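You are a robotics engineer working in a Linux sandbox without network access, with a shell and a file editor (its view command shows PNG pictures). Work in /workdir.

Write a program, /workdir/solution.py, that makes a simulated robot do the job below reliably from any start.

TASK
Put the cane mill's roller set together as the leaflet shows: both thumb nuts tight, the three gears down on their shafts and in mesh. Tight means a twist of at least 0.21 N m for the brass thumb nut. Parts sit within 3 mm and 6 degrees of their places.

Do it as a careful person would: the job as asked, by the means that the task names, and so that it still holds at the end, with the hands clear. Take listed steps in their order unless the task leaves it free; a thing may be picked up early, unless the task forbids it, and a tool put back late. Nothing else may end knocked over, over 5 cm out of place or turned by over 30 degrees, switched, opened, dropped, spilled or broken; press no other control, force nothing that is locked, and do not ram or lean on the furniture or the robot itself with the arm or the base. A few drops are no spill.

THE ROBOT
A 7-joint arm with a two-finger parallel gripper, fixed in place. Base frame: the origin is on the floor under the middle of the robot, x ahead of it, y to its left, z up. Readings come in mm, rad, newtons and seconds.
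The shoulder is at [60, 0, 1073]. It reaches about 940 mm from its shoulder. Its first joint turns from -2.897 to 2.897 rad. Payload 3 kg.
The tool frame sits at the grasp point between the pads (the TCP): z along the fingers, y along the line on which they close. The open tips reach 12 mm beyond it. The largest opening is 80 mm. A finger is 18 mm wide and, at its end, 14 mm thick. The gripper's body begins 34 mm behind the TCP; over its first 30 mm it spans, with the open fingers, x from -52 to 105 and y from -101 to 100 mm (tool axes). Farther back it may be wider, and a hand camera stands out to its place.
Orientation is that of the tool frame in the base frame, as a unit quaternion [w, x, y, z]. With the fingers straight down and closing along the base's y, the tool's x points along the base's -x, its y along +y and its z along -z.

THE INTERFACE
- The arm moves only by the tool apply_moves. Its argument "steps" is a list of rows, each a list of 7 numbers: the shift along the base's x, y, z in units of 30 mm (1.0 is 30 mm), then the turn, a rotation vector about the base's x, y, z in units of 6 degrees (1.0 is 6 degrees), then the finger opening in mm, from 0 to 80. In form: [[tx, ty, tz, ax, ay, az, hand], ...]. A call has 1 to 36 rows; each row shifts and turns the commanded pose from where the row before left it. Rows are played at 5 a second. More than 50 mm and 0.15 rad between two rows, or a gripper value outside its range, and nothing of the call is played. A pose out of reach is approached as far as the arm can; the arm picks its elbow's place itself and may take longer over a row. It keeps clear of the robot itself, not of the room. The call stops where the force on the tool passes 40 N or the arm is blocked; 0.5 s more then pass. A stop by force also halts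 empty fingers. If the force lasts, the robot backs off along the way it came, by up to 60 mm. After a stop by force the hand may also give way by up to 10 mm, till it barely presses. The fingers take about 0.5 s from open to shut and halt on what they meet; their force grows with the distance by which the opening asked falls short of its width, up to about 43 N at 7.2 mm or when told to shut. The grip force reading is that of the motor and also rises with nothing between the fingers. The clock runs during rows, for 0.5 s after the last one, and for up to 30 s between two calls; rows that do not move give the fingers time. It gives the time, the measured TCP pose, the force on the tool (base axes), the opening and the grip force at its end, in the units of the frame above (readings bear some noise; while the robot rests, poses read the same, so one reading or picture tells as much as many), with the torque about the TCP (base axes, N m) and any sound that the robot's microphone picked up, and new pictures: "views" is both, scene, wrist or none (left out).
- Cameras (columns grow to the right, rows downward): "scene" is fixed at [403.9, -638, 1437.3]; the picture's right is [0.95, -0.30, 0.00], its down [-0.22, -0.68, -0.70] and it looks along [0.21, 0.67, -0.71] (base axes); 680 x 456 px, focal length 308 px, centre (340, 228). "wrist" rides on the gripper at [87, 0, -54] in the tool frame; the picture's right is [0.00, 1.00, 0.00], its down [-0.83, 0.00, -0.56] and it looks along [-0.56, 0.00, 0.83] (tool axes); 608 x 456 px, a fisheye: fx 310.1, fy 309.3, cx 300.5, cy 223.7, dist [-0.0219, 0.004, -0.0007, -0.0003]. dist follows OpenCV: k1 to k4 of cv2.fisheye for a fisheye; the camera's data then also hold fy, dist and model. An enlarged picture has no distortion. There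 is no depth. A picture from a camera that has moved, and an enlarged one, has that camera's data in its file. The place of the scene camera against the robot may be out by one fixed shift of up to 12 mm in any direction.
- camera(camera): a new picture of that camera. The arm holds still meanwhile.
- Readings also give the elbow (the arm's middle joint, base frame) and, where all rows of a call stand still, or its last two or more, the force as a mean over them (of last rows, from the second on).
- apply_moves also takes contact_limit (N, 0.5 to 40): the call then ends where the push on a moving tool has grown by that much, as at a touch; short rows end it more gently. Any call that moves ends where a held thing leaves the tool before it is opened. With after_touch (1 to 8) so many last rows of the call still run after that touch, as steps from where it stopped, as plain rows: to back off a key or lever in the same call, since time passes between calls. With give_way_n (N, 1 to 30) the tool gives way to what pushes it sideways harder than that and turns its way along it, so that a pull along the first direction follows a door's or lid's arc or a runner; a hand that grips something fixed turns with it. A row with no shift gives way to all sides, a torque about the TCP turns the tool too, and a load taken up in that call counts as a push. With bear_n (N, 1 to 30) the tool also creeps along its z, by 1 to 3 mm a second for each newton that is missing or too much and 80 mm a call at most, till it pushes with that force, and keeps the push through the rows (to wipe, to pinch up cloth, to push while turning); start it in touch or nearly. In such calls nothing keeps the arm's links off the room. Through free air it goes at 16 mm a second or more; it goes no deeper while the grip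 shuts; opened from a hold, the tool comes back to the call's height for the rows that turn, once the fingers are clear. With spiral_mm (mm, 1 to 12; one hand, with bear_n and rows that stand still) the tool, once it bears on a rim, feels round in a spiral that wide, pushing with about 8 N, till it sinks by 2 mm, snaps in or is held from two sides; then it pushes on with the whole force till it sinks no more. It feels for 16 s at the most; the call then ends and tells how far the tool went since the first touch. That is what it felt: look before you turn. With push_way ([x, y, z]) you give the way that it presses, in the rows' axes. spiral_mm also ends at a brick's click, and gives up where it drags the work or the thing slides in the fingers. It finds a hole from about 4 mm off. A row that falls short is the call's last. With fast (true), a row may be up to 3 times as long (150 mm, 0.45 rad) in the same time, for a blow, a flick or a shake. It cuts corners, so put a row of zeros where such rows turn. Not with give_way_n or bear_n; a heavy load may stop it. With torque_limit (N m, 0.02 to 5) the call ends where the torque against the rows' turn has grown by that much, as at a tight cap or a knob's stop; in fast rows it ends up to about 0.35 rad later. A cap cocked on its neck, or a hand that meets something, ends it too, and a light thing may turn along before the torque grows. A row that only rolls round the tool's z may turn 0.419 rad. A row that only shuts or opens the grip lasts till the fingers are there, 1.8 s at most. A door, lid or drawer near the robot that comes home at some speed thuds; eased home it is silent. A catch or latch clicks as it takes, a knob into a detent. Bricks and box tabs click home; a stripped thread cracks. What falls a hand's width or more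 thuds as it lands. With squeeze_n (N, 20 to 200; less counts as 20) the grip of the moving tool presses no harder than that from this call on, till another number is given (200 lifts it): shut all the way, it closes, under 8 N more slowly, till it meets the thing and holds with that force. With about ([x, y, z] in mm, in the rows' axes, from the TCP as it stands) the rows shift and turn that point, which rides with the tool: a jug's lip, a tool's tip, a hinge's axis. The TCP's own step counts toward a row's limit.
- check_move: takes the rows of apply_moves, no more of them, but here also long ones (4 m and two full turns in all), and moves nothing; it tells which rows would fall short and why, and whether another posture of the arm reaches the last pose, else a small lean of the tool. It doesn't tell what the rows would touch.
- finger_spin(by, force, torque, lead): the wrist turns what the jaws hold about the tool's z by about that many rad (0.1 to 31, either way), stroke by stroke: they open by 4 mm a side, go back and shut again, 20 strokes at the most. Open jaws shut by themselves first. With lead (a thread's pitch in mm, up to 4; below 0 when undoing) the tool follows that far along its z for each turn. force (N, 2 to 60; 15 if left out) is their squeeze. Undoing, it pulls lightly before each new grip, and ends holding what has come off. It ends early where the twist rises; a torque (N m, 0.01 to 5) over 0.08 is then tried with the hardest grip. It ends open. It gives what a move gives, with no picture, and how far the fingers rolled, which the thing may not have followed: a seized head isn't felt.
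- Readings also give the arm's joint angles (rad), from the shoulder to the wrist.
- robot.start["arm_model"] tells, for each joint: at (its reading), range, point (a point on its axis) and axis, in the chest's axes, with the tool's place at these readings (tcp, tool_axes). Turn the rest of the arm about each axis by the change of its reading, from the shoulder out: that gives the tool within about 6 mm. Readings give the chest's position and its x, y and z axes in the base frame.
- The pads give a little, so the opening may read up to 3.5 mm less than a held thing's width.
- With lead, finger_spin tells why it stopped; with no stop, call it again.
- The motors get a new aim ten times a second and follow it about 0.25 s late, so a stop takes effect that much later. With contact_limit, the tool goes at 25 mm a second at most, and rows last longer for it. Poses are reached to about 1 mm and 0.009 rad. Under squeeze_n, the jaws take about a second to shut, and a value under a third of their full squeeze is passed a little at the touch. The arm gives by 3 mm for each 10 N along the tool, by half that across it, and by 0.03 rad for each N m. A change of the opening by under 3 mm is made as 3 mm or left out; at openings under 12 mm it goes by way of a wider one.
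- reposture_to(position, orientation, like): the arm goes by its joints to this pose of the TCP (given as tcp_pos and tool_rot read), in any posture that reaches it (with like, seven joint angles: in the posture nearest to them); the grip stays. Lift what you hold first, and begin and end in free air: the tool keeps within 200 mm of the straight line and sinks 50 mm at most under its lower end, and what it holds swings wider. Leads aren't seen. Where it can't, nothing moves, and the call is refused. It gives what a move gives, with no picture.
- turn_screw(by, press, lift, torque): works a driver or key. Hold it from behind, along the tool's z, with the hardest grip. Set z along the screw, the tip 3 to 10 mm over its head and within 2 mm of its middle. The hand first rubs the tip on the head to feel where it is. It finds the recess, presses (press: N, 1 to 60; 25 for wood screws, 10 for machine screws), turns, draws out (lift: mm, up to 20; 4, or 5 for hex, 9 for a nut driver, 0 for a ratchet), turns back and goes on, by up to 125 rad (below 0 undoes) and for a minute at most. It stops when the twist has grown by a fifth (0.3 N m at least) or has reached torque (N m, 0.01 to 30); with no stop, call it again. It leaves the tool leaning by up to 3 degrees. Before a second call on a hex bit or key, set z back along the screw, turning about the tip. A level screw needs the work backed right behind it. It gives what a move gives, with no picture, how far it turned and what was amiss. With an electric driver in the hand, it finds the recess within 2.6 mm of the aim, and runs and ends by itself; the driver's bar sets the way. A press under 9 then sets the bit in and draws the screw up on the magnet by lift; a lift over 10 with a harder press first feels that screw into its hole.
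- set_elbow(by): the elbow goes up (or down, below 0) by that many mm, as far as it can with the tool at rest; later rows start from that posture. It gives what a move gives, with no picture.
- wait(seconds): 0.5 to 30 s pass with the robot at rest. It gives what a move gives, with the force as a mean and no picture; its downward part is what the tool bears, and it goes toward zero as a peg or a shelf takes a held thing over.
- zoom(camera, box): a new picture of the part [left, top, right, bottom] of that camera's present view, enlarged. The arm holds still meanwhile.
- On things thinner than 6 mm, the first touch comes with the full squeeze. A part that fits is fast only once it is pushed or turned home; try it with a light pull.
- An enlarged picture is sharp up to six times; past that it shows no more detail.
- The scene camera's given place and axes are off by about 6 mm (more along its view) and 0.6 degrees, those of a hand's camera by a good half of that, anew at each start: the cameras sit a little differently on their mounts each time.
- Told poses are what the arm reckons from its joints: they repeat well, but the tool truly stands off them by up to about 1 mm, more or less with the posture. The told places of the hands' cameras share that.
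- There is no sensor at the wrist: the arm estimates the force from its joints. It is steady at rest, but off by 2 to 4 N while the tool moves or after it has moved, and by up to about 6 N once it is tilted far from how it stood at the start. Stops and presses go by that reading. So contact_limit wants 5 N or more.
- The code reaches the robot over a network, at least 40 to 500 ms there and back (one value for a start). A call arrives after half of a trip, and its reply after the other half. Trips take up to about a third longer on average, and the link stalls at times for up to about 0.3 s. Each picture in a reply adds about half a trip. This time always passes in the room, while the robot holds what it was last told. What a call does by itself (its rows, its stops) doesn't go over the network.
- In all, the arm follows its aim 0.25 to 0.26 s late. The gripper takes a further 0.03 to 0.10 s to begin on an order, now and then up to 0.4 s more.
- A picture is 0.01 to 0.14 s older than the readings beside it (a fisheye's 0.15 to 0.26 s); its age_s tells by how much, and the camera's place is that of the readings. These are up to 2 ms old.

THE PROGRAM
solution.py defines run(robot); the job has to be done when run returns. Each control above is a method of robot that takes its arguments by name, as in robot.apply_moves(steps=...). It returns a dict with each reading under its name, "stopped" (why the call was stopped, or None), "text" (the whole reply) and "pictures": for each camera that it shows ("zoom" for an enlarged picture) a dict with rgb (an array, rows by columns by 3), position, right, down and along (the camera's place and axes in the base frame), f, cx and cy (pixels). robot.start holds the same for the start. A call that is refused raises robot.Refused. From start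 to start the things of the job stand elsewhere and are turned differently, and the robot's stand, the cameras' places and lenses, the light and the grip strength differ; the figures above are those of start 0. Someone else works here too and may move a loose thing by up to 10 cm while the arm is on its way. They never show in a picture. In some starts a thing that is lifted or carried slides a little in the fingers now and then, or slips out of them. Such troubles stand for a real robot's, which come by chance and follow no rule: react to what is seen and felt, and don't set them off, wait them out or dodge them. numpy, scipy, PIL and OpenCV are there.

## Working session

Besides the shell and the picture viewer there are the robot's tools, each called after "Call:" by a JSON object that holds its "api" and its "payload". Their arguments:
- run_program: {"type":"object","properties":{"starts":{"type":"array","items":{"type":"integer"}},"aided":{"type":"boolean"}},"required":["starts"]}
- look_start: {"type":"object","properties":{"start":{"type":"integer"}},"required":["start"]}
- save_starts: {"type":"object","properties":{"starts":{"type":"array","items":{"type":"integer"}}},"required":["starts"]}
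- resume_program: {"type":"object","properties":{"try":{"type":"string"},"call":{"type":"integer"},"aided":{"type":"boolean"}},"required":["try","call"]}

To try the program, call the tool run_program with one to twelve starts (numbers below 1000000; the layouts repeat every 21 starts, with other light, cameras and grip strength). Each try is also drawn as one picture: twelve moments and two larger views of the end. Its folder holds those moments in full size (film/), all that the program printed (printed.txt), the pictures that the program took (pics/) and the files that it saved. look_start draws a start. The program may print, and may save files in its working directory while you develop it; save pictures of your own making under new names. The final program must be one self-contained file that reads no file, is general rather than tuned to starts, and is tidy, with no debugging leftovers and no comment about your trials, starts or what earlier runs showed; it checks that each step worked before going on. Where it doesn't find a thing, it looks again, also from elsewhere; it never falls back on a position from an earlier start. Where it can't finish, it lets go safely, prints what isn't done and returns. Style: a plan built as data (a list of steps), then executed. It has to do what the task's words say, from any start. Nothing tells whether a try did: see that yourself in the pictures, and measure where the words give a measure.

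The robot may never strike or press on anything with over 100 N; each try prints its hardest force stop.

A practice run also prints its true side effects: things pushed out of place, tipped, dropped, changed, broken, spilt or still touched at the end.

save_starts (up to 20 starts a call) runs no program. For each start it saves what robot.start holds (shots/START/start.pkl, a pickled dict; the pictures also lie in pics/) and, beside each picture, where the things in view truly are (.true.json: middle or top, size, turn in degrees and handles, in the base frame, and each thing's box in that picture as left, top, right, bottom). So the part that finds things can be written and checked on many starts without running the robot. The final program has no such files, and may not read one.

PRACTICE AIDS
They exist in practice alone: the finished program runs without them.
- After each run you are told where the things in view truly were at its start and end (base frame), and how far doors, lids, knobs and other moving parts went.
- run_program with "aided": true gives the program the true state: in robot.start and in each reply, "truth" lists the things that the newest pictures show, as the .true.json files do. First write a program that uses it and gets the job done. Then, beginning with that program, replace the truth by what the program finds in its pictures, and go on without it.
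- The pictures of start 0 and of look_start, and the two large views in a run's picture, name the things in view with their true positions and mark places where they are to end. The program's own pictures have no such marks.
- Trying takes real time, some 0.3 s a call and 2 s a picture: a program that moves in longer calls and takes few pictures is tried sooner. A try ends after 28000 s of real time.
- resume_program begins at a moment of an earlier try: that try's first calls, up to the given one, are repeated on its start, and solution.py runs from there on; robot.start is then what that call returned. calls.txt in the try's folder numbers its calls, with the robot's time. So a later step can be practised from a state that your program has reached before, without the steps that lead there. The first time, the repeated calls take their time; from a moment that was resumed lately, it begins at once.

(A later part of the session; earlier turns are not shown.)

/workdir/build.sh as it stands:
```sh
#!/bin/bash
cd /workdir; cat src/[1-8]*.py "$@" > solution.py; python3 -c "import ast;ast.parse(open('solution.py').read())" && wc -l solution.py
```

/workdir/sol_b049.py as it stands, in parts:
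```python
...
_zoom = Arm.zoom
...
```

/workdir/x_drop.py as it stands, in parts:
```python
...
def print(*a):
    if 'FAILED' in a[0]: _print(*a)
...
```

```bash
cd /workdir; ./build.sh; for s in 702 708; do echo == $s; awk '/WANT/{p=1} p' runs/052_start$s/log.txt | grep -v "sight\| lower " | cut -c1-140 | head -48; done; echo == 709; awk '/second small roller done/{p=1} p' runs/052_start709/log.txt | cut -c1-150 | head -20
```

```text
2163 solution.py
== 702
WANT 8
t124 v20 approach lean7 tw37 d653 lasting True op27
t127 v20 play {'contact_limit': 10} [680.7 361.3 780.2] F[-0.9 -0.4  2.8] op26.0 g0  
t128 v20 play {'squeeze_n': 200} [681.  361.  781.1] F[ 0.4 -1.5  4. ] op9.7 g38  
t131 v21 measure [-0.49 48.92 24.57] slant -0.4 moved 0.28 m0.74,0.80
TAKEN op 9.7 [633.63 382.35 791.44] yaw 66.0 tilt 7.3
t136 v21 play {'contact_limit': 6.5} [681.  361.9 780.9] F[-1.3  0.  -0.5] op9.7 g39  TOUCH
WANT -8
t147 v23 approach lean9 tw35 d621 lasting True op27
t149 v23 play {'contact_limit': 10} [680.6 362.6 779.7] F[-1.8  0.3  2.7] op26.6 g0  
t150 v23 play {'squeeze_n': 200} [680.6 363.3 783. ] F[-4.8 -1.   5.8] op10.6 g38  
t153 v24 measure [ 0.91 48.86 24.47] slant -0.1 moved 2.47 m0.68,0.77
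TAKEN op 9.7 [638.99 379.37 778.36] yaw 66.5 tilt 8.7
t158 v24 play {'contact_limit': 6.5} [682.2 363.6 780.7] F[ 0.3 -0.8 -2.6] op9.7 g38  TOUCH
WANT 16
t168 v26 approach lean15 tw39 d672 lasting True op29
t171 v26 play {'contact_limit': 10} [682.7 362.5 783.4] F[-1.4  0.4  2.4] op29.6 g0  
t172 v26 play {'squeeze_n': 200} [683.1 362.4 784.4] F[-0.6 -0.7  3.5] op9.7 g38  
t175 v27 measure [ 0.58 48.97 28.28] slant 1.6 moved 0.28 m0.50,0.81
TAKEN op 9.7 [632.22 384.51 799.01] yaw 66.4 tilt 15.5
t180 v27 play {'contact_limit': 6.5} [682.9 363.  784.3] F[ 0.5 -1.5 -3.3] op9.7 g38  TOUCH
WANT -16
t190 v29 approach lean17 tw33 d610 lasting True op29
t193 v29 play {'contact_limit': 10} [682.3 363.3 782.7] F[-0.8 -0.2  1.4] op29.6 g0  
t194 v29 play {'squeeze_n': 200} [681.9 363.2 784.6] F[-1.  -0.2  4.9] op12.9 g38  
t208 v30 measure [-2.08 49.02 30.19] slant -3.0 moved 2.86 m0.33,0.78
TAKEN op 9.7 [648.56 380.67 769.90] yaw 66.8 tilt 16.7
t213 v30 play {'contact_limit': 6.5} [683.2 362.4 786.6] F[-2.6  0.1 -1.3] op9.7 g38  TOUCH
t224 v32 approach lean11 tw37 d664 lasting True op28
t226 v32 play {'contact_limit': 10} [684.5 362.1 782.3] F[ 0.6 -0.2  2.9] op27.6 g0  
t228 v32 play {'squeeze_n': 200} [684.8 361.7 782.5] F[ 1.4 -1.8  3.5] op9.7 g37  
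t230 v33 measure [ 0.28 48.89 26.25] slant 1.8 moved 0.75 m0.49,0.79
t238 v34 follow_frame [381.15 513.82 739.94] yaw 57.4 tilt 0.0 sh0.93
t238 v35 measure [ 0.28 48.91 26.25] slant 1.8 moved 0.02 m0.75,0.75
t243 v36 measure [ 0.28 48.9  26.37] slant 1.8 moved 0.12 m0.71,0.71
t249 v36 play {'contact_limit': 6.5} [422.7 486.9 874.1] F[ 0.7 -0.3  5.5] op9.7 g38  
t251 v36 play {'contact_limit': 8} [422.5 486.7 873.7] F[-1.6 -0.4 -1.3] op9.7 g38  TOUCH
t255 v37 confirm [ 0.11 -0.03 -0.08] tilt 0.3 m0.73
t255 v37 carry_out ===== bearing plate done; call 150 cpu 81 rss 343 dq 1
== 708
WANT 8
t115 v21 approach lean7 tw103 d602 lasting True op27
t117 v21 play {'contact_limit': 10} [743.6 174.6 778.8] F[-2.5  1.9  1.7] op27.0 g0  
t118 v21 play {'squeeze_n': 200} [743.4 174.5 778.2] F[-2.   1.   1.6] op9.8 g28  
t121 v22 measure [  1.64 -48.8   24.  ] slant 1.4 moved 1.81 m0.53,0.79
TAKEN op 9.8 [789.37 196.50 790.82] yaw -63.5 tilt 7.2
t125 v22 play {'contact_limit': 6.5} [744.3 175.1 779.5] F[-2.2  1.7 -0.1] op9.8 g28  TOUCH
WANT -8
t134 v24 approach lean9 tw102 d656 lasting True op27
t136 v24 play {'contact_limit': 10} [745.5 175.2 779.2] F[-0.1  0.4  2.1] op26.8 g0  
t137 v24 play {'squeeze_n': 200} [745.9 174.9 780.5] F[-0.7  1.6  4.3] op11.6 g28  
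t146 v25 measure [  1.25 -48.87  23.87] slant -0.1 moved 1.47 m0.61,0.81
TAKEN op 9.8 [784.60 194.54 777.74] yaw -63.4 tilt 9.1
t150 v25 play {'contact_limit': 6.5} [745.1 175.8 779.4] F[-0.3  2.  -0.3] op9.8 g28  TOUCH
WANT 16
t159 v27 approach lean15 tw103 d580 lasting True op29
t161 v27 play {'contact_limit': 10} [745.2 173.5 782.8] F[-0.6  0.9  2.4] op28.8 g0  
t162 v27 play {'squeeze_n': 200} [744.9 173.9 781.9] F[-0.3  0.9  2.1] op9.6 g28  
t164 v28 measure [  0.57 -48.85  28.46] slant 1.8 moved 2.49 m0.46,0.79
TAKEN op 9.6 [793.14 197.85 797.46] yaw -64.0 tilt 14.9
t168 v28 play {'contact_limit': 6.5} [746.2 174.1 784. ] F[-0.5  1.1 -1.5] op9.6 g28  TOUCH
WANT -16
t176 v30 approach lean17 tw102 d687 lasting True op29
t178 v30 play {'contact_limit': 10} [746.6 175.7 782.3] F[0.7 0.2 1.7] op29.6 g0  
t179 v30 play {'squeeze_n': 200} [747.  175.9 783.1] F[-0.5 -0.3  5.1] op13.2 g28  
t189 v31 measure [  1.34 -48.83  27.19] slant -0.2 moved 0.95 m0.68,0.83
TAKEN op 9.6 [782.16 192.56 772.08] yaw -63.4 tilt 17.1
t194 v31 play {'contact_limit': 6.5} [746.4 176.  782.7] F[-0.2  0.7 -1.5] op9.6 g28  TOUCH
t203 v33 approach lean11 tw103 d592 lasting True op28
t206 v33 play {'contact_limit': 10} [746.1 174.9 780.8] F[1.1 1.8 1.2] op27.6 g0  
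t207 v33 play {'squeeze_n': 200} [746.2 174.8 780.6] F[1.4 1.  1.5] op9.6 g28  
t209 v34 measure [  1.65 -48.9   26.51] slant 1.7 moved 2.11 m0.49,0.78
t216 v35 follow_frame [490.47 499.13 739.98] yaw -60.9 tilt 0.0 sh0.92
t216 v36 measure [  1.65 -48.87  26.57] slant 1.7 moved 0.07 m0.72,0.75
t220 v37 measure [  1.65 -48.86  26.58] slant 1.7 moved 0.01 m0.72,0.73
t225 v37 play {'contact_limit': 6.5} [447.3 475.9 874.2] F[-1.2 -1.6  3.1] op9.6 g28  
t226 v37 play {'contact_limit': 8} [447.6 476.4 874.2] F[-0.1 -1.1 -1.7] op9.6 g28  TOUCH
t231 v38 confirm [0.07 0.09 0.94] tilt 0.6 m0.64
t231 v38 carry_out ===== bearing plate done; call 162 cpu 95 rss 337 dq -1
== 709
t251 v51 carry_out ===== second small roller done; call 162 cpu 93 rss 330 dq 21
t258 v52 sight bearing plate [372.03 -682.40 755.85] yaw 13.2 tilt 0.3 bp/0:0.81
t262 v53 sight bearing plate [371.93 -682.39 755.72] yaw 13.2 tilt 0.2 bp/0:0.81
t262 v53 approach lean5 tw-100 d712 lasting True op24
t264 v53 play {'contact_limit': 10} [ 382.1 -730.1  776.2] F[-1.2  0.3  0.8] op23.8 g0  
t265 v53 play {'squeeze_n': 200} [ 382.1 -729.4  776.6] F[-0.9 -0.3  0.9] op9.7 g32  
t267 v54 measure [ -1.05 -48.91  21.07] slant -5.0 moved 0.37 m0.74,0.77
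t276 v55 follow_frame [615.96 -411.04 739.53] yaw -166.9 tilt 0.0 sh0.83
t276 v56 measure [ -1.06 -48.88  21.29] slant -5.0 moved 0.22 m0.70,0.77
t280 v57 measure [ -1.05 -48.88  21.26] slant -5.0 moved 0.02 m0.70,0.78
t286 v57 play {'contact_limit': 6.5} [ 605.8 -363.3  868.3] F[-2.3 -0.1 -2.5] op9.7 g32  TOUCH
t286 v57 lower to -3.5: [ 0.26 -0.01 -0.72]
t287 v57 play {'contact_limit': 8} [ 605.1 -362.8  868.4] F[-1.9  0.6  0.4] op9.7 g32  TOUCH
t287 v57 lower to -9.0: [-0.4   0.5  -0.61]
t291 v58 confirm [-0.08 -0.01 -0.83] tilt 0.4 m0.80
t291 v58 carry_out ===== bearing plate done; call 188 cpu 96 rss 330 dq -8
```

```bash
cd /workdir; ./build.sh; grep -c "dev only\|dev logging\|dev harness" solution.py; awk 'length>124' solution.py | wc -l; cp solution.py sol_final2.py
```

```text
2163 solution.py
0
0
```

Call:
{"api": "run_program", "payload": {"starts": [710,711,712,713,714,715,716,717,718,719]}}

```text
start 710: the program ran to its end; ended at 939 s after 589 calls; force stops 0; side effects: none; picture: runs/053_start710/film.png
truly, at the start (base frame, mm): cane mill frame middle [774.0, 62.0, 800.0], turned -162.0 degrees; large mill roller middle [559.0, 129.0, 799.0], turned 77.0 degrees; brass bush middle [724.0, -160.0, 751.0], turned 158.0 degrees; large gear middle [610.0, -262.0, 755.0], turned -97.0 degrees; small mill roller middle [667.0, 576.0, 761.0], turned 8.0 degrees; brass bush middle [682.0, -271.0, 751.0], turned -7.0 degrees; small gear middle [621.0, -174.0, 755.0], turned -80.0 degrees; small mill roller middle [784.0, 477.0, 803.0], turned -110.0 degrees; brass bush middle [671.0, -355.0, 751.0], turned -7.0 degrees; small gear middle [600.0, -349.0, 755.0], turned -63.0 degrees; bearing plate middle [810.0, -336.0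, 770.0], turned 138.0 degrees; brass thumb nut middle [582.0, 387.0, 753.0], turned -93.0 degrees; brass thumb nut middle [693.0, 399.0, 753.0], turned 104.0 degrees; roller tray middle [727.0, 351.0, 748.0], turned -80.0 degrees
truly, at the end (base frame, mm): cane mill frame middle [774.0, 62.0, 800.0], turned -162.0 degrees; large mill roller middle [780.0, 43.0, 822.0], turned 106.0 degrees; brass bush middle [735.0, 66.0, 856.0], turned 93.0 degrees; large gear middle [780.0, 43.0, 875.0], turned 17.0 degrees; small mill roller middle [803.0, 88.0, 822.0], turned 20.0 degrees; small gear middle [803.0, 89.0, 875.0], turned -72.0 degrees; small mill roller middle [735.0, 67.0, 822.0], turned -161.0 degrees; brass bush middle [804.0, 88.0, 856.0], turned 21.0 degrees; small gear middle [735.0, 67.0, 875.0], turned 17.0 degrees; bearing plate middle [773.0, 64.0, 863.0], turned -162.0 degrees; brass thumb nut middle [859.0, 90.0, 863.0], turned 19.0 degrees; brass thumb nut middle [687.0, 35.0, 863.0], turned -158.0 degrees
first small roller: the small roller nearly slid out of the fingers
The roller set is assembled.

start 711: the program ran to its end; ended at 1022 s after 583 calls; force stops 0; side effects: none; picture: runs/053_start711/film.png
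truly, at the start (base frame, mm): cane mill frame middle [427.0, 561.0, 800.0], turned 49.0 degrees; large mill roller middle [187.0, 642.0, 803.0], turned -160.0 degrees; brass bush middle [566.0, 420.0, 751.0], turned 7.0 degrees; large gear middle [546.0, 224.0, 755.0], turned -44.0 degrees; small mill roller middle [88.0, 714.0, 803.0], turned -172.0 degrees; brass bush middle [595.0, 276.0, 751.0], turned 46.0 degrees; small gear middle [482.0, 285.0, 755.0], turned -27.0 degrees; small mill roller middle [282.0, 826.0, 803.0], turned -127.0 degrees; brass bush middle [672.0, 218.0, 751.0], turned -149.0 degrees; small gear middle [612.0, 149.0, 755.0], turned 163.0 degrees; bearing plate middle [743.0, 343.0, 771.0], turned -35.0 degrees; brass thumb nut middle [92.0, 806.0, 753.0], turned 131.0 degrees; brass thumb nut middle [162.0, 786.0, 753.0], turned -129.0 degrees; roller tray middle [211.0, 765.0, 748.0], turned -42.0 degrees
truly, at the end (base frame, mm): cane mill frame middle [428.0, 558.0, 800.0], turned 48.0 degrees; large mill roller middle [415.0, 571.0, 822.0], turned 139.0 degrees; brass bush middle [417.0, 520.0, 856.0], turned -85.0 degrees; large gear middle [415.0, 571.0, 875.0], turned -42.0 degrees; small gear middle [465.0, 573.0, 875.0], turned -42.0 degrees; small mill roller middle [417.0, 521.0, 822.0], turned -133.0 degrees; brass bush middle [465.0, 573.0, 856.0], turned -101.0 degrees; small gear middle [417.0, 521.0, 875.0], turned -132.0 degrees; bearing plate middle [431.0, 556.0, 863.0], turned 48.0 degrees; brass thumb nut middle [368.0, 491.0, 863.0], turned -172.0 degrees; brass thumb nut middle [490.0, 624.0, 863.0], turned -37.0 degrees
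first thumb nut: the thread did not take the nut
The roller set is assembled.

start 712: the program ran to its end; ended at 916 s after 579 calls; force stops 0; side effects: none; picture: runs/053_start712/film.png
truly, at the start (base frame, mm): cane mill frame middle [725.0, 96.0, 800.0], turned -102.0 degrees; large mill roller middle [587.0, 159.0, 799.0], turned 46.0 degrees; brass bush middle [661.0, -139.0, 751.0], turned -52.0 degrees; large gear middle [574.0, -251.0, 755.0], turned -74.0 degrees; small mill roller middle [731.0, 513.0, 803.0], turned -125.0 degrees; brass bush middle [644.0, -231.0, 751.0], turned 16.0 degrees; small gear middle [747.0, -103.0, 755.0], turned -150.0 degrees; small mill roller middle [579.0, 415.0, 803.0], turned -60.0 degrees; brass bush middle [667.0, -313.0, 751.0], turned 16.0 degrees; small gear middle [598.0, -336.0, 755.0], turned -40.0 degrees; bearing plate middle [764.0, -296.0, 770.0], turned -66.0 degrees; brass thumb nut middle [776.0, 372.0, 753.0], turned -34.0 degrees; brass thumb nut middle [601.0, 562.0, 749.0], turned 96.0 degrees
truly, at the end (base frame, mm): cane mill frame middle [725.0, 96.0, 800.0], turned -102.0 degrees; large mill roller middle [744.0, 92.0, 822.0], turned 76.0 degrees; brass bush middle [717.0, 134.0, 856.0], turned 28.0 degrees; large gear middle [744.0, 92.0, 875.0], turned -12.0 degrees; small mill roller middle [717.0, 135.0, 822.0], turned 170.0 degrees; small gear middle [717.0, 134.0, 875.0], turned 78.0 degrees; small mill roller middle [701.0, 64.0, 822.0], turned -100.0 degrees; brass bush middle [701.0, 64.0, 856.0], turned 104.0 degrees; small gear middle [701.0, 64.0, 875.0], turned -101.0 degrees; bearing plate middle [723.0, 96.0, 863.0], turned -102.0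 degrees; brass thumb nut middle [743.0, 184.0, 863.0], turned 81.0 degrees; brass thumb nut middle [706.0, 8.0, 863.0], turned 165.0 degrees
first small roller: the arm was stopped: stopped in row 5: the held thing left the tool; the commanded pose is now the measured one
first small roller: the small roller nearly slid out of the fingers
The roller set is assembled.

start 713: the program ran to its end; ended at 1032 s after 542 calls; force stops 0; side effects: none; picture: runs/053_start713/film.png
truly, at the start (base frame, mm): cane mill frame middle [520.0, 498.0, 800.0], turned -43.0 degrees; large mill roller middle [374.0, 301.0, 799.0], turned 95.0 degrees; brass bush middle [615.0, 267.0, 751.0], turned -100.0 degrees; large gear middle [595.0, 172.0, 755.0], turned -53.0 degrees; small mill roller middle [230.0, 663.0, 803.0], turned -45.0 degrees; brass bush middle [652.0, 216.0, 751.0], turned 37.0 degrees; small gear middle [542.0, 242.0, 755.0], turned -36.0 degrees; small mill roller middle [344.0, 604.0, 803.0], turned 167.0 degrees; brass bush middle [704.0, 148.0, 751.0], turned 37.0 degrees; small gear middle [648.0, 102.0, 755.0], turned -19.0 degrees; bearing plate middle [790.0, 259.0, 771.0], turned -76.0 degrees; brass thumb nut middle [153.0, 686.0, 753.0], turned 3.0 degrees; brass thumb nut middle [180.0, 767.0, 753.0], turned -168.0 degrees; gear tray middle [676.0, 234.0, 748.0], turned -53.0 degrees
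truly, at the end (base frame, mm): cane mill frame middle [520.0, 497.0, 800.0], turned -44.0 degrees; large mill roller middle [534.0, 510.0, 822.0], turned 135.0 degrees; large gear middle [534.0, 510.0, 875.0], turned 46.0 degrees; small mill roller middle [483.0, 510.0, 822.0], turned -45.0 degrees; brass bush middle [535.0, 460.0, 856.0], turned 33.0 degrees; small gear middle [483.0, 510.0, 875.0], turned 47.0 degrees; small mill roller middle [535.0, 460.0, 822.0], turned 138.0 degrees; brass bush middle [483.0, 509.0, 856.0], turned 64.0 degrees; small gear middle [536.0, 460.0, 875.0], turned -44.0 degrees; bearing plate middle [519.0, 495.0, 863.0], turned -44.0 degrees; brass thumb nut middle [585.0, 434.0, 863.0], turned 80.0 degrees; brass thumb nut middle [455.0, 558.0, 863.0], turned -82.0 degrees
large gear: the arm was stopped: stopped in row 10: the held thing left the tool; the commanded pose is now the measured one
The roller set is assembled.

start 714: the program ran to its end; ended at 1147 s after 689 calls; force stops 0; side effects: none; picture: runs/053_start714/film.png
truly, at the start (base frame, mm): cane mill frame middle [690.0, -3.0, 800.0], turned -175.0 degrees; large mill roller middle [611.0, 259.0, 803.0], turned -151.0 degrees; brass bush middle [629.0, -222.0, 751.0], turned 4.0 degrees; large gear middle [563.0, -312.0, 755.0], turned -86.0 degrees; small mill roller middle [821.0, 493.0, 766.0], turned 170.0 degrees; brass bush middle [635.0, -307.0, 751.0], turned 4.0 degrees; small gear middle [557.0, -225.0, 755.0], turned -69.0 degrees; small mill roller middle [694.0, 434.0, 803.0], turned -177.0 degrees; brass bush middle [642.0, -391.0, 751.0], turned 4.0 degrees; small gear middle [570.0, -400.0, 755.0], turned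 -52.0 degrees; bearing plate middle [721.0, -305.0, 771.0], turned 105.0 degrees; brass thumb nut middle [742.0, 324.0, 753.0], turned 76.0 degrees; brass thumb nut middle [697.0, 376.0, 753.0], turned -29.0 degrees; roller tray middle [708.0, 323.0, 748.0], turned -92.0 degrees
truly, at the end (base frame, mm): cane mill frame middle [688.0, -2.0, 800.0], turned -176.0 degrees; large mill roller middle [690.0, -20.0, 822.0], turned -178.0 degrees; large gear middle [690.0, -20.0, 875.0], turned -85.0 degrees; small mill roller middle [723.0, 18.0, 822.0], turned 95.0 degrees; small gear middle [723.0, 18.0, 875.0], turned 3.0 degrees; small mill roller middle [651.0, 13.0, 822.0], turned 180.0 degrees; brass bush middle [723.0, 18.0, 856.0], turned 19.0 degrees; small gear middle [652.0, 13.0, 875.0], turned 91.0 degrees; bearing plate middle [688.0, 2.0, 863.0], turned -176.0 degrees; brass thumb nut middle [778.0, 5.0, 863.0], turned 168.0 degrees; brass thumb nut middle [598.0, -7.0, 863.0], turned 67.0 degrees
bush of the first small roller: the bush does not show on its seat
bush of the first small roller: the bush does not show on its seat
bush of the first small roller: the bush does not show on its seat
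bush of the first small roller: the bush does not show on its seat
bush of the first small roller: the bush does not show on its seat
bush of the first small roller: the bush does not show on its seat
bush of the first small roller: the bush does not show on its seat
second small gear: the small gear was not where it had been
The roller set is assembled.

start 715: the program ran to its end; ended at 2165 s after 1267 calls; force stops 0; side effects: none; picture: runs/053_start715/film.png
truly, at the start (base frame, mm): cane mill frame middle [664.0, -57.0, 800.0], turned -27.0 degrees; large mill roller middle [701.0, 64.0, 767.0], turned -159.0 degrees; brass bush middle [636.0, -266.0, 751.0], turned 2.0 degrees; large gear middle [567.0, -354.0, 755.0], turned -88.0 degrees; small mill roller middle [699.0, 389.0, 803.0], turned 89.0 degrees; brass bush middle [639.0, -351.0, 751.0], turned 2.0 degrees; small gear middle [564.0, -266.0, 755.0], turned -71.0 degrees; small mill roller middle [717.0, 150.0, 803.0], turned -173.0 degrees; brass bush middle [642.0, -436.0, 751.0], turned 2.0 degrees; small gear middle [570.0, -442.0, 755.0], turned -54.0 degrees; bearing plate middle [747.0, -442.0, 770.0], turned -141.0 degrees; brass thumb nut middle [589.0, 360.0, 753.0], turned -174.0 degrees; brass thumb nut middle [696.0, 263.0, 753.0], turned -131.0 degrees; gear tray middle [669.0, -351.0, 748.0], turned -88.0 degrees
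truly, at the end (base frame, mm): cane mill frame middle [664.0, -57.0, 800.0], turned -27.0 degrees; large mill roller middle [672.0, -41.0, 822.0], turned 24.0 degrees; brass bush middle [636.0, -266.0, 751.0], turned 2.0 degrees; large gear middle [567.0, -354.0, 755.0], turned -88.0 degrees; small mill roller middle [689.0, -89.0, 822.0], turned 4.0 degrees; brass bush middle [639.0, -351.0, 751.0], turned 2.0 degrees; small gear middle [564.0, -266.0, 755.0], turned -71.0 degrees; small mill roller middle [714.0, 244.0, 765.0], turned 139.0 degrees; brass bush middle [642.0, -436.0, 751.0], turned 2.0 degrees; small gear middle [570.0, -442.0, 755.0], turned -54.0 degrees; bearing plate middle [747.0, -442.0, 770.0], turned -141.0 degrees; brass thumb nut middle [589.0, 360.0, 753.0], turned -174.0 degrees; brass thumb nut middle [689.0, 269.0, 753.0], turned -129.0 degrees
first small roller: the small roller was not where it had been
second small roller: no small roller was found
second small roller: no small roller was found
second small roller: no small roller was found
second small roller: no small roller was found
second small roller: the small roller was not where it had been
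second small roller: no small roller was found
second small roller: no small roller was found
second small roller: no small roller was found
Not done: second small roller, bearing plate, first thumb nut, second thumb nut, bush of the large roller, bush of the first small roller, bush of the second small roller, large gear, first small gear, second small gear

start 716: the program ran to its end; ended at 933 s after 542 calls; force stops 1, the hardest at 40 N; side effects: none; picture: runs/053_start716/film.png
truly, at the start (base frame, mm): cane mill frame middle [424.0, 518.0, 800.0], turned -128.0 degrees; large mill roller middle [266.0, 566.0, 803.0], turned -55.0 degrees; brass bush middle [642.0, 327.0, 751.0], turned -6.0 degrees; large gear middle [583.0, 131.0, 755.0], turned -45.0 degrees; small mill roller middle [197.0, 826.0, 803.0], turned -61.0 degrees; brass bush middle [618.0, 215.0, 751.0], turned 135.0 degrees; small gear middle [521.0, 194.0, 755.0], turned -28.0 degrees; small mill roller middle [257.0, 761.0, 803.0], turned 88.0 degrees; brass bush middle [694.0, 122.0, 751.0], turned 45.0 degrees; small gear middle [666.0, 56.0, 755.0], turned 113.0 degrees; bearing plate middle [792.0, 220.0, 771.0], turned -108.0 degrees; brass thumb nut middle [123.0, 647.0, 753.0], turned 69.0 degrees; brass thumb nut middle [208.0, 682.0, 753.0], turned -19.0 degrees; gear tray middle [655.0, 203.0, 748.0], turned -45.0 degrees
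truly, at the end (base frame, mm): cane mill frame middle [425.0, 516.0, 800.0], turned -129.0 degrees; large mill roller middle [440.0, 503.0, 822.0], turned -40.0 degrees; brass bush middle [435.0, 554.0, 856.0], turned -82.0 degrees; large gear middle [440.0, 504.0, 875.0], turned 51.0 degrees; small mill roller middle [434.0, 554.0, 822.0], turned -42.0 degrees; small gear middle [389.0, 498.0, 875.0], turned 50.0 degrees; small gear middle [435.0, 554.0, 875.0], turned -130.0 degrees; bearing plate middle [423.0, 518.0, 863.0], turned -129.0 degrees; brass thumb nut middle [481.0, 586.0, 863.0], turned 161.0 degrees; brass thumb nut middle [367.0, 447.0, 863.0], turned 62.0 degrees
The roller set is assembled.

start 717: the program ran to its end; ended at 897 s after 585 calls; force stops 0; side effects: none; picture: runs/053_start717/film.png
truly, at the start (base frame, mm): cane mill frame middle [493.0, 527.0, 800.0], turned 127.0 degrees; large mill roller middle [282.0, 440.0, 767.0], turned 43.0 degrees; brass bush middle [615.0, 375.0, 751.0], turned -166.0 degrees; large gear middle [563.0, 164.0, 755.0], turned -47.0 degrees; small mill roller middle [120.0, 864.0, 766.0], turned -142.0 degrees; brass bush middle [616.0, 213.0, 751.0], turned 43.0 degrees; small gear middle [503.0, 228.0, 755.0], turned -30.0 degrees; small mill roller middle [170.0, 668.0, 803.0], turned 60.0 degrees; brass bush middle [674.0, 151.0, 751.0], turned 43.0 degrees; small gear middle [607.0, 93.0, 755.0], turned -132.0 degrees; bearing plate middle [723.0, 266.0, 771.0], turned -114.0 degrees; brass thumb nut middle [272.0, 602.0, 753.0], turned -110.0 degrees; brass thumb nut middle [-4.0, 720.0, 749.0], turned 170.0 degrees; gear tray middle [637.0, 234.0, 748.0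], turned -47.0 degrees
truly, at the end (base frame, mm): cane mill frame middle [493.0, 526.0, 800.0], turned 126.0 degrees; large mill roller middle [479.0, 515.0, 822.0], turned -55.0 degrees; brass bush middle [529.0, 507.0, 856.0], turned -169.0 degrees; large gear middle [479.0, 515.0, 875.0], turned 37.0 degrees; small mill roller middle [529.0, 507.0, 822.0], turned -145.0 degrees; small gear middle [529.0, 507.0, 875.0], turned 36.0 degrees; small mill roller middle [486.0, 565.0, 822.0], turned 36.0 degrees; brass bush middle [486.0, 565.0, 856.0], turned 140.0 degrees; small gear middle [486.0, 564.0, 875.0], turned -143.0 degrees; bearing plate middle [496.0, 528.0, 863.0], turned 126.0 degrees; brass thumb nut middle [547.0, 454.0, 863.0], turned -51.0 degrees; brass thumb nut middle [441.0, 599.0, 863.0], turned -110.0 degrees
The roller set is assembled.

start 718: the program ran to its end; ended at 968 s after 632 calls; force stops 0; side effects: none; picture: runs/053_start718/film.png
truly, at the start (base frame, mm): cane mill frame middle [769.0, 150.0, 800.0], turned 69.0 degrees; large mill roller middle [560.0, 102.0, 799.0], turned 92.0 degrees; brass bush middle [630.0, -68.0, 751.0], turned 0.0 degrees; large gear middle [558.0, -153.0, 755.0], turned -90.0 degrees; small mill roller middle [768.0, 543.0, 803.0], turned -41.0 degrees; brass bush middle [635.0, -186.0, 751.0], turned 82.0 degrees; small gear middle [558.0, -65.0, 755.0], turned -73.0 degrees; small mill roller middle [573.0, 656.0, 761.0], turned 4.0 degrees; brass bush middle [630.0, -238.0, 751.0], turned 0.0 degrees; small gear middle [558.0, -241.0, 755.0], turned -56.0 degrees; bearing plate middle [779.0, -168.0, 770.0], turned -160.0 degrees; brass thumb nut middle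 [512.0, 529.0, 753.0], turned -2.0 degrees; brass thumb nut middle [717.0, 357.0, 753.0], turned -29.0 degrees; roller tray middle [649.0, 443.0, 748.0], turned -85.0 degrees
truly, at the end (base frame, mm): cane mill frame middle [769.0, 150.0, 800.0], turned 69.0 degrees; large mill roller middle [751.0, 157.0, 822.0], turned 71.0 degrees; brass bush middle [771.0, 110.0, 856.0], turned 57.0 degrees; large gear middle [752.0, 157.0, 875.0], turned -111.0 degrees; small mill roller middle [798.0, 177.0, 822.0], turned 66.0 degrees; small gear middle [772.0, 111.0, 875.0], turned -111.0 degrees; small mill roller middle [772.0, 111.0, 822.0], turned -23.0 degrees; brass bush middle [798.0, 177.0, 856.0], turned 69.0 degrees; small gear middle [798.0, 177.0, 875.0], turned -22.0 degrees; bearing plate middle [771.0, 148.0, 863.0], turned 69.0 degrees; brass thumb nut middle [737.0, 65.0, 863.0], turned 139.0 degrees; brass thumb nut middle [802.0, 234.0, 863.0], turned 86.0 degrees; gear tray middle [660.0, -153.0, 748.0], turned -90.0 degrees
bush of the large roller: the bush was not where it had been
The roller set is assembled.

start 719: the program ran to its end; ended at 911 s after 557 calls; force stops 0; side effects: none; picture: runs/053_start719/film.png
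truly, at the start (base frame, mm): cane mill frame middle [764.0, 100.0, 800.0], turned 30.0 degrees; large mill roller middle [583.0, 217.0, 799.0], turned 49.0 degrees; brass bush middle [673.0, -128.0, 751.0], turned 53.0 degrees; large gear middle [594.0, -203.0, 755.0], turned -90.0 degrees; small mill roller middle [606.0, 530.0, 803.0], turned 30.0 degrees; brass bush middle [669.0, -237.0, 751.0], turned -170.0 degrees; small gear middle [595.0, -115.0, 755.0], turned -73.0 degrees; small mill roller middle [751.0, 326.0, 803.0], turned -23.0 degrees; brass bush middle [666.0, -288.0, 751.0], turned 0.0 degrees; small gear middle [594.0, -291.0, 755.0], turned -56.0 degrees; bearing plate middle [769.0, -204.0, 771.0], turned -90.0 degrees; brass thumb nut middle [815.0, 434.0, 753.0], turned 126.0 degrees; brass thumb nut middle [826.0, 333.0, 753.0], turned 88.0 degrees
truly, at the end (base frame, mm): cane mill frame middle [763.0, 99.0, 800.0], turned 29.0 degrees; large mill roller middle [754.0, 116.0, 822.0], turned 30.0 degrees; large gear middle [754.0, 116.0, 875.0], turned -62.0 degrees; small mill roller middle [803.0, 102.0, 822.0], turned 28.0 degrees; brass bush middle [739.0, 67.0, 856.0], turned -141.0 degrees; small gear middle [803.0, 102.0, 875.0], turned 29.0 degrees; small mill roller middle [739.0, 67.0, 822.0], turned -59.0 degrees; brass bush middle [803.0, 102.0, 856.0], turned 71.0 degrees; small gear middle [740.0, 67.0, 875.0], turned 30.0 degrees; bearing plate middle [765.0, 97.0, 863.0], turned 28.0 degrees; brass thumb nut middle [685.0, 55.0, 863.0], turned 44.0 degrees; brass thumb nut middle [843.0, 142.0, 863.0], turned 118.0 degrees
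The roller set is assembled.
```

```bash
cd /workdir; cmp solution.py sol_final2.py && echo same; cp -r src src_final2; ls runs/053_start715/film; ls runs/053_start715/pics | wc -l; cat runs/053_start715/pics/005_zoom.json; grep -c . runs/053_start715/calls.txt
```

```text
same
00_0s.png
01_44s.png
02_127s.png
03_181s.png
04_299s.png
05_442s.png
06_726s.png
07_1018s.png
08_1275s.png
09_1499s.png
10_1889s.png
11_2165s.png
814
1267cat: runs/053_start715/pics/005_zoom.json: No such file or directory
```

View /workdir/runs/053_start715/film.png

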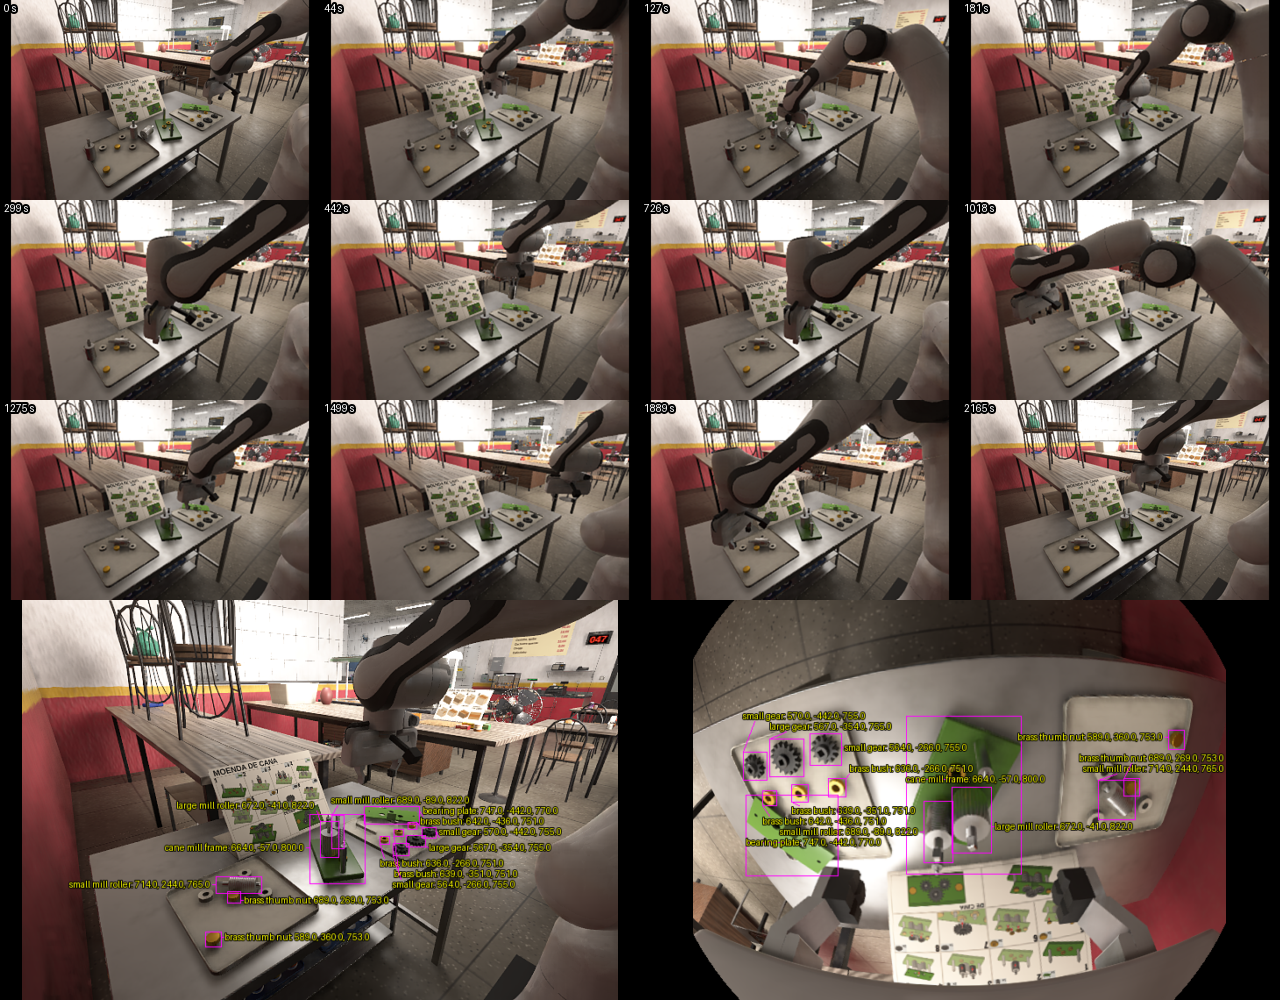

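```bash
cd /workdir; python3 - <<'E'
import glob,cv2,numpy as np,os
d='runs/053_start715'
T={int(l.split()[0]):float(l.split()[1]) for l in open(d+'/calls.txt') if l.split()[0].isdigit()}
P=[(int(os.path.basename(f).split('_')[0]),f) for f in glob.glob(d+'/pics/*_zoom.png')]
P=[(n,f) for n,f in sorted(P) if 110<T.get(n,0)<260]
print([(n,T[n]) for n,f in P])
ims=[]
for n,f in P[:20]:
    im=cv2.resize(cv2.imread(f),(256,256)); cv2.putText(im,'%.0fs'%T[n],(4,18),0,.6,(0,255,255),2); ims.append(im)
while len(ims)%5: ims.append(np.zeros((256,256,3),np.uint8))
cv2.imwrite('v/m.png',np.vstack([np.hstack(ims[i:i+5]) for i in range(0,len(ims),5)]))
ims=[]
for s in (710,711,712,713,714,716,717,718,719):
    im=cv2.imread(sorted(glob.glob('runs/053_start%d/film/*.png'%s))[-1]); print(s,im.shape,end=' ')
    f=cv2.imread('runs/053_start%d/film.png'%s)[600:,640:]
    c=cv2.resize(f[40:340,170:470],(420,420)); cv2.putText(c,str(s),(4,20),0,.7,(255,255,255),2); ims.append(c)
cv2.imwrite('v/ends.png',np.vstack([np.hstack(ims[i:i+3]) for i in range(0,9,3)]))
E
```

```text
[(57, 117.5), (61, 122.3), (65, 128.5), (68, 134.6), (72, 142.9), (75, 146.9), (79, 152.1), (86, 159.4), (90, 163.8), (93, 170.3), (97, 173.7), (100, 177.5), (103, 183.5), (108, 193.0), (112, 196.6), (113, 199.0), (116, 204.5), (119, 231.1), (126, 239.2), (130, 242.9), (133, 246.3), (136, 250.3), (140, 256.4)]
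710 (400, 640, 3) 711 (400, 640, 3) 712 (400, 640, 3) 713 (400, 640, 3) 714 (400, 640, 3) 716 (400, 640, 3) 717 (400, 640, 3) 718 (400, 640, 3) 719 (400, 640, 3) 
```

View /workdir/v/m.png

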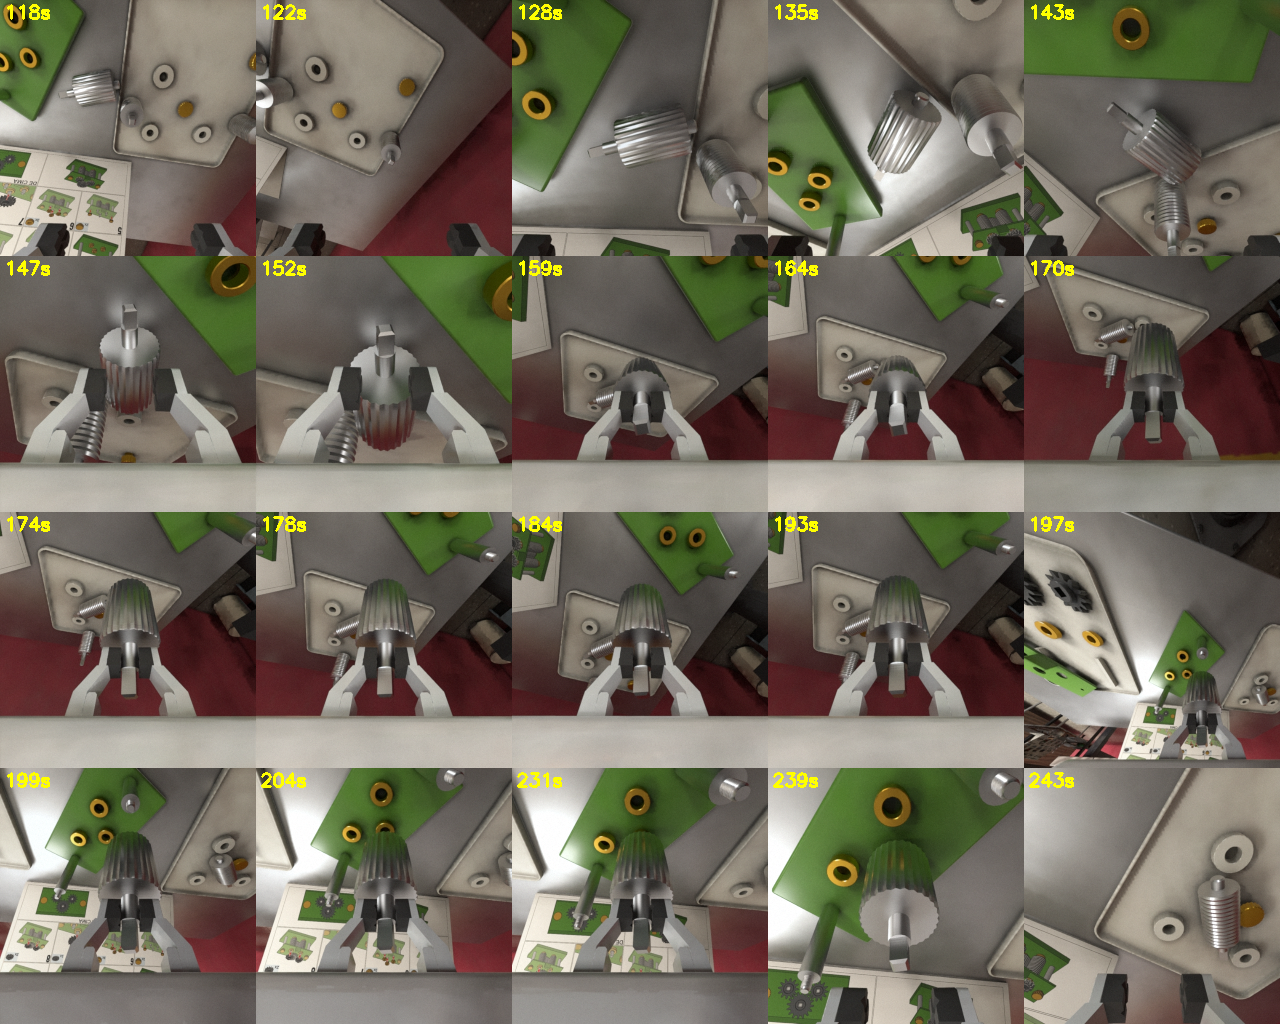

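View /workdir/v/ends.png

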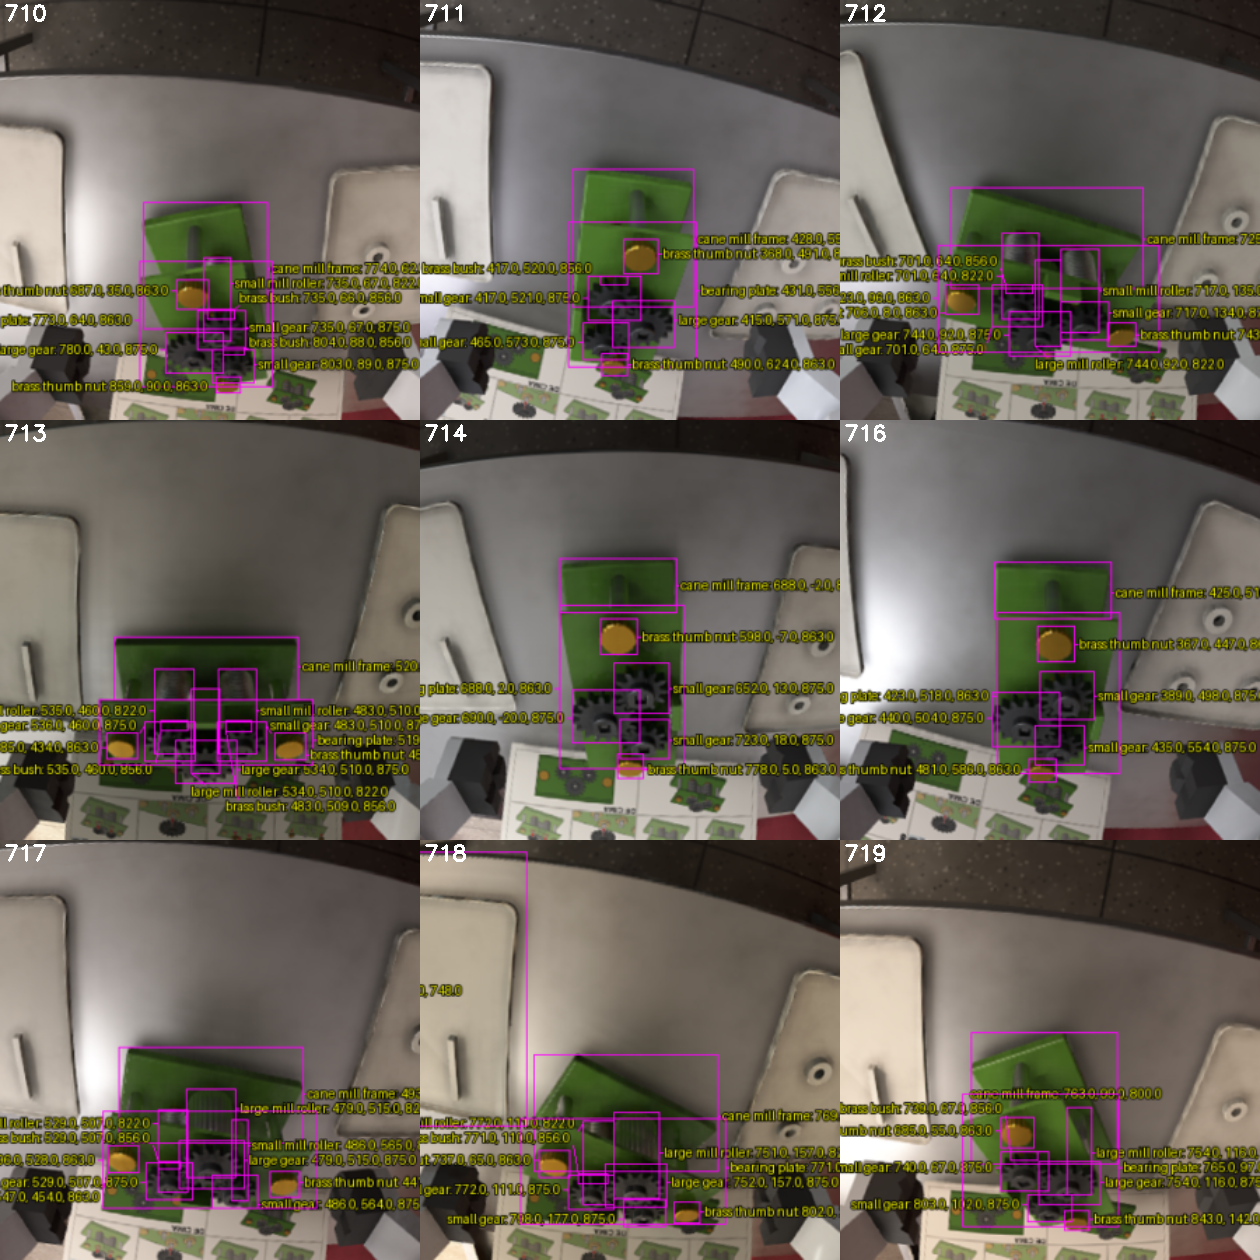

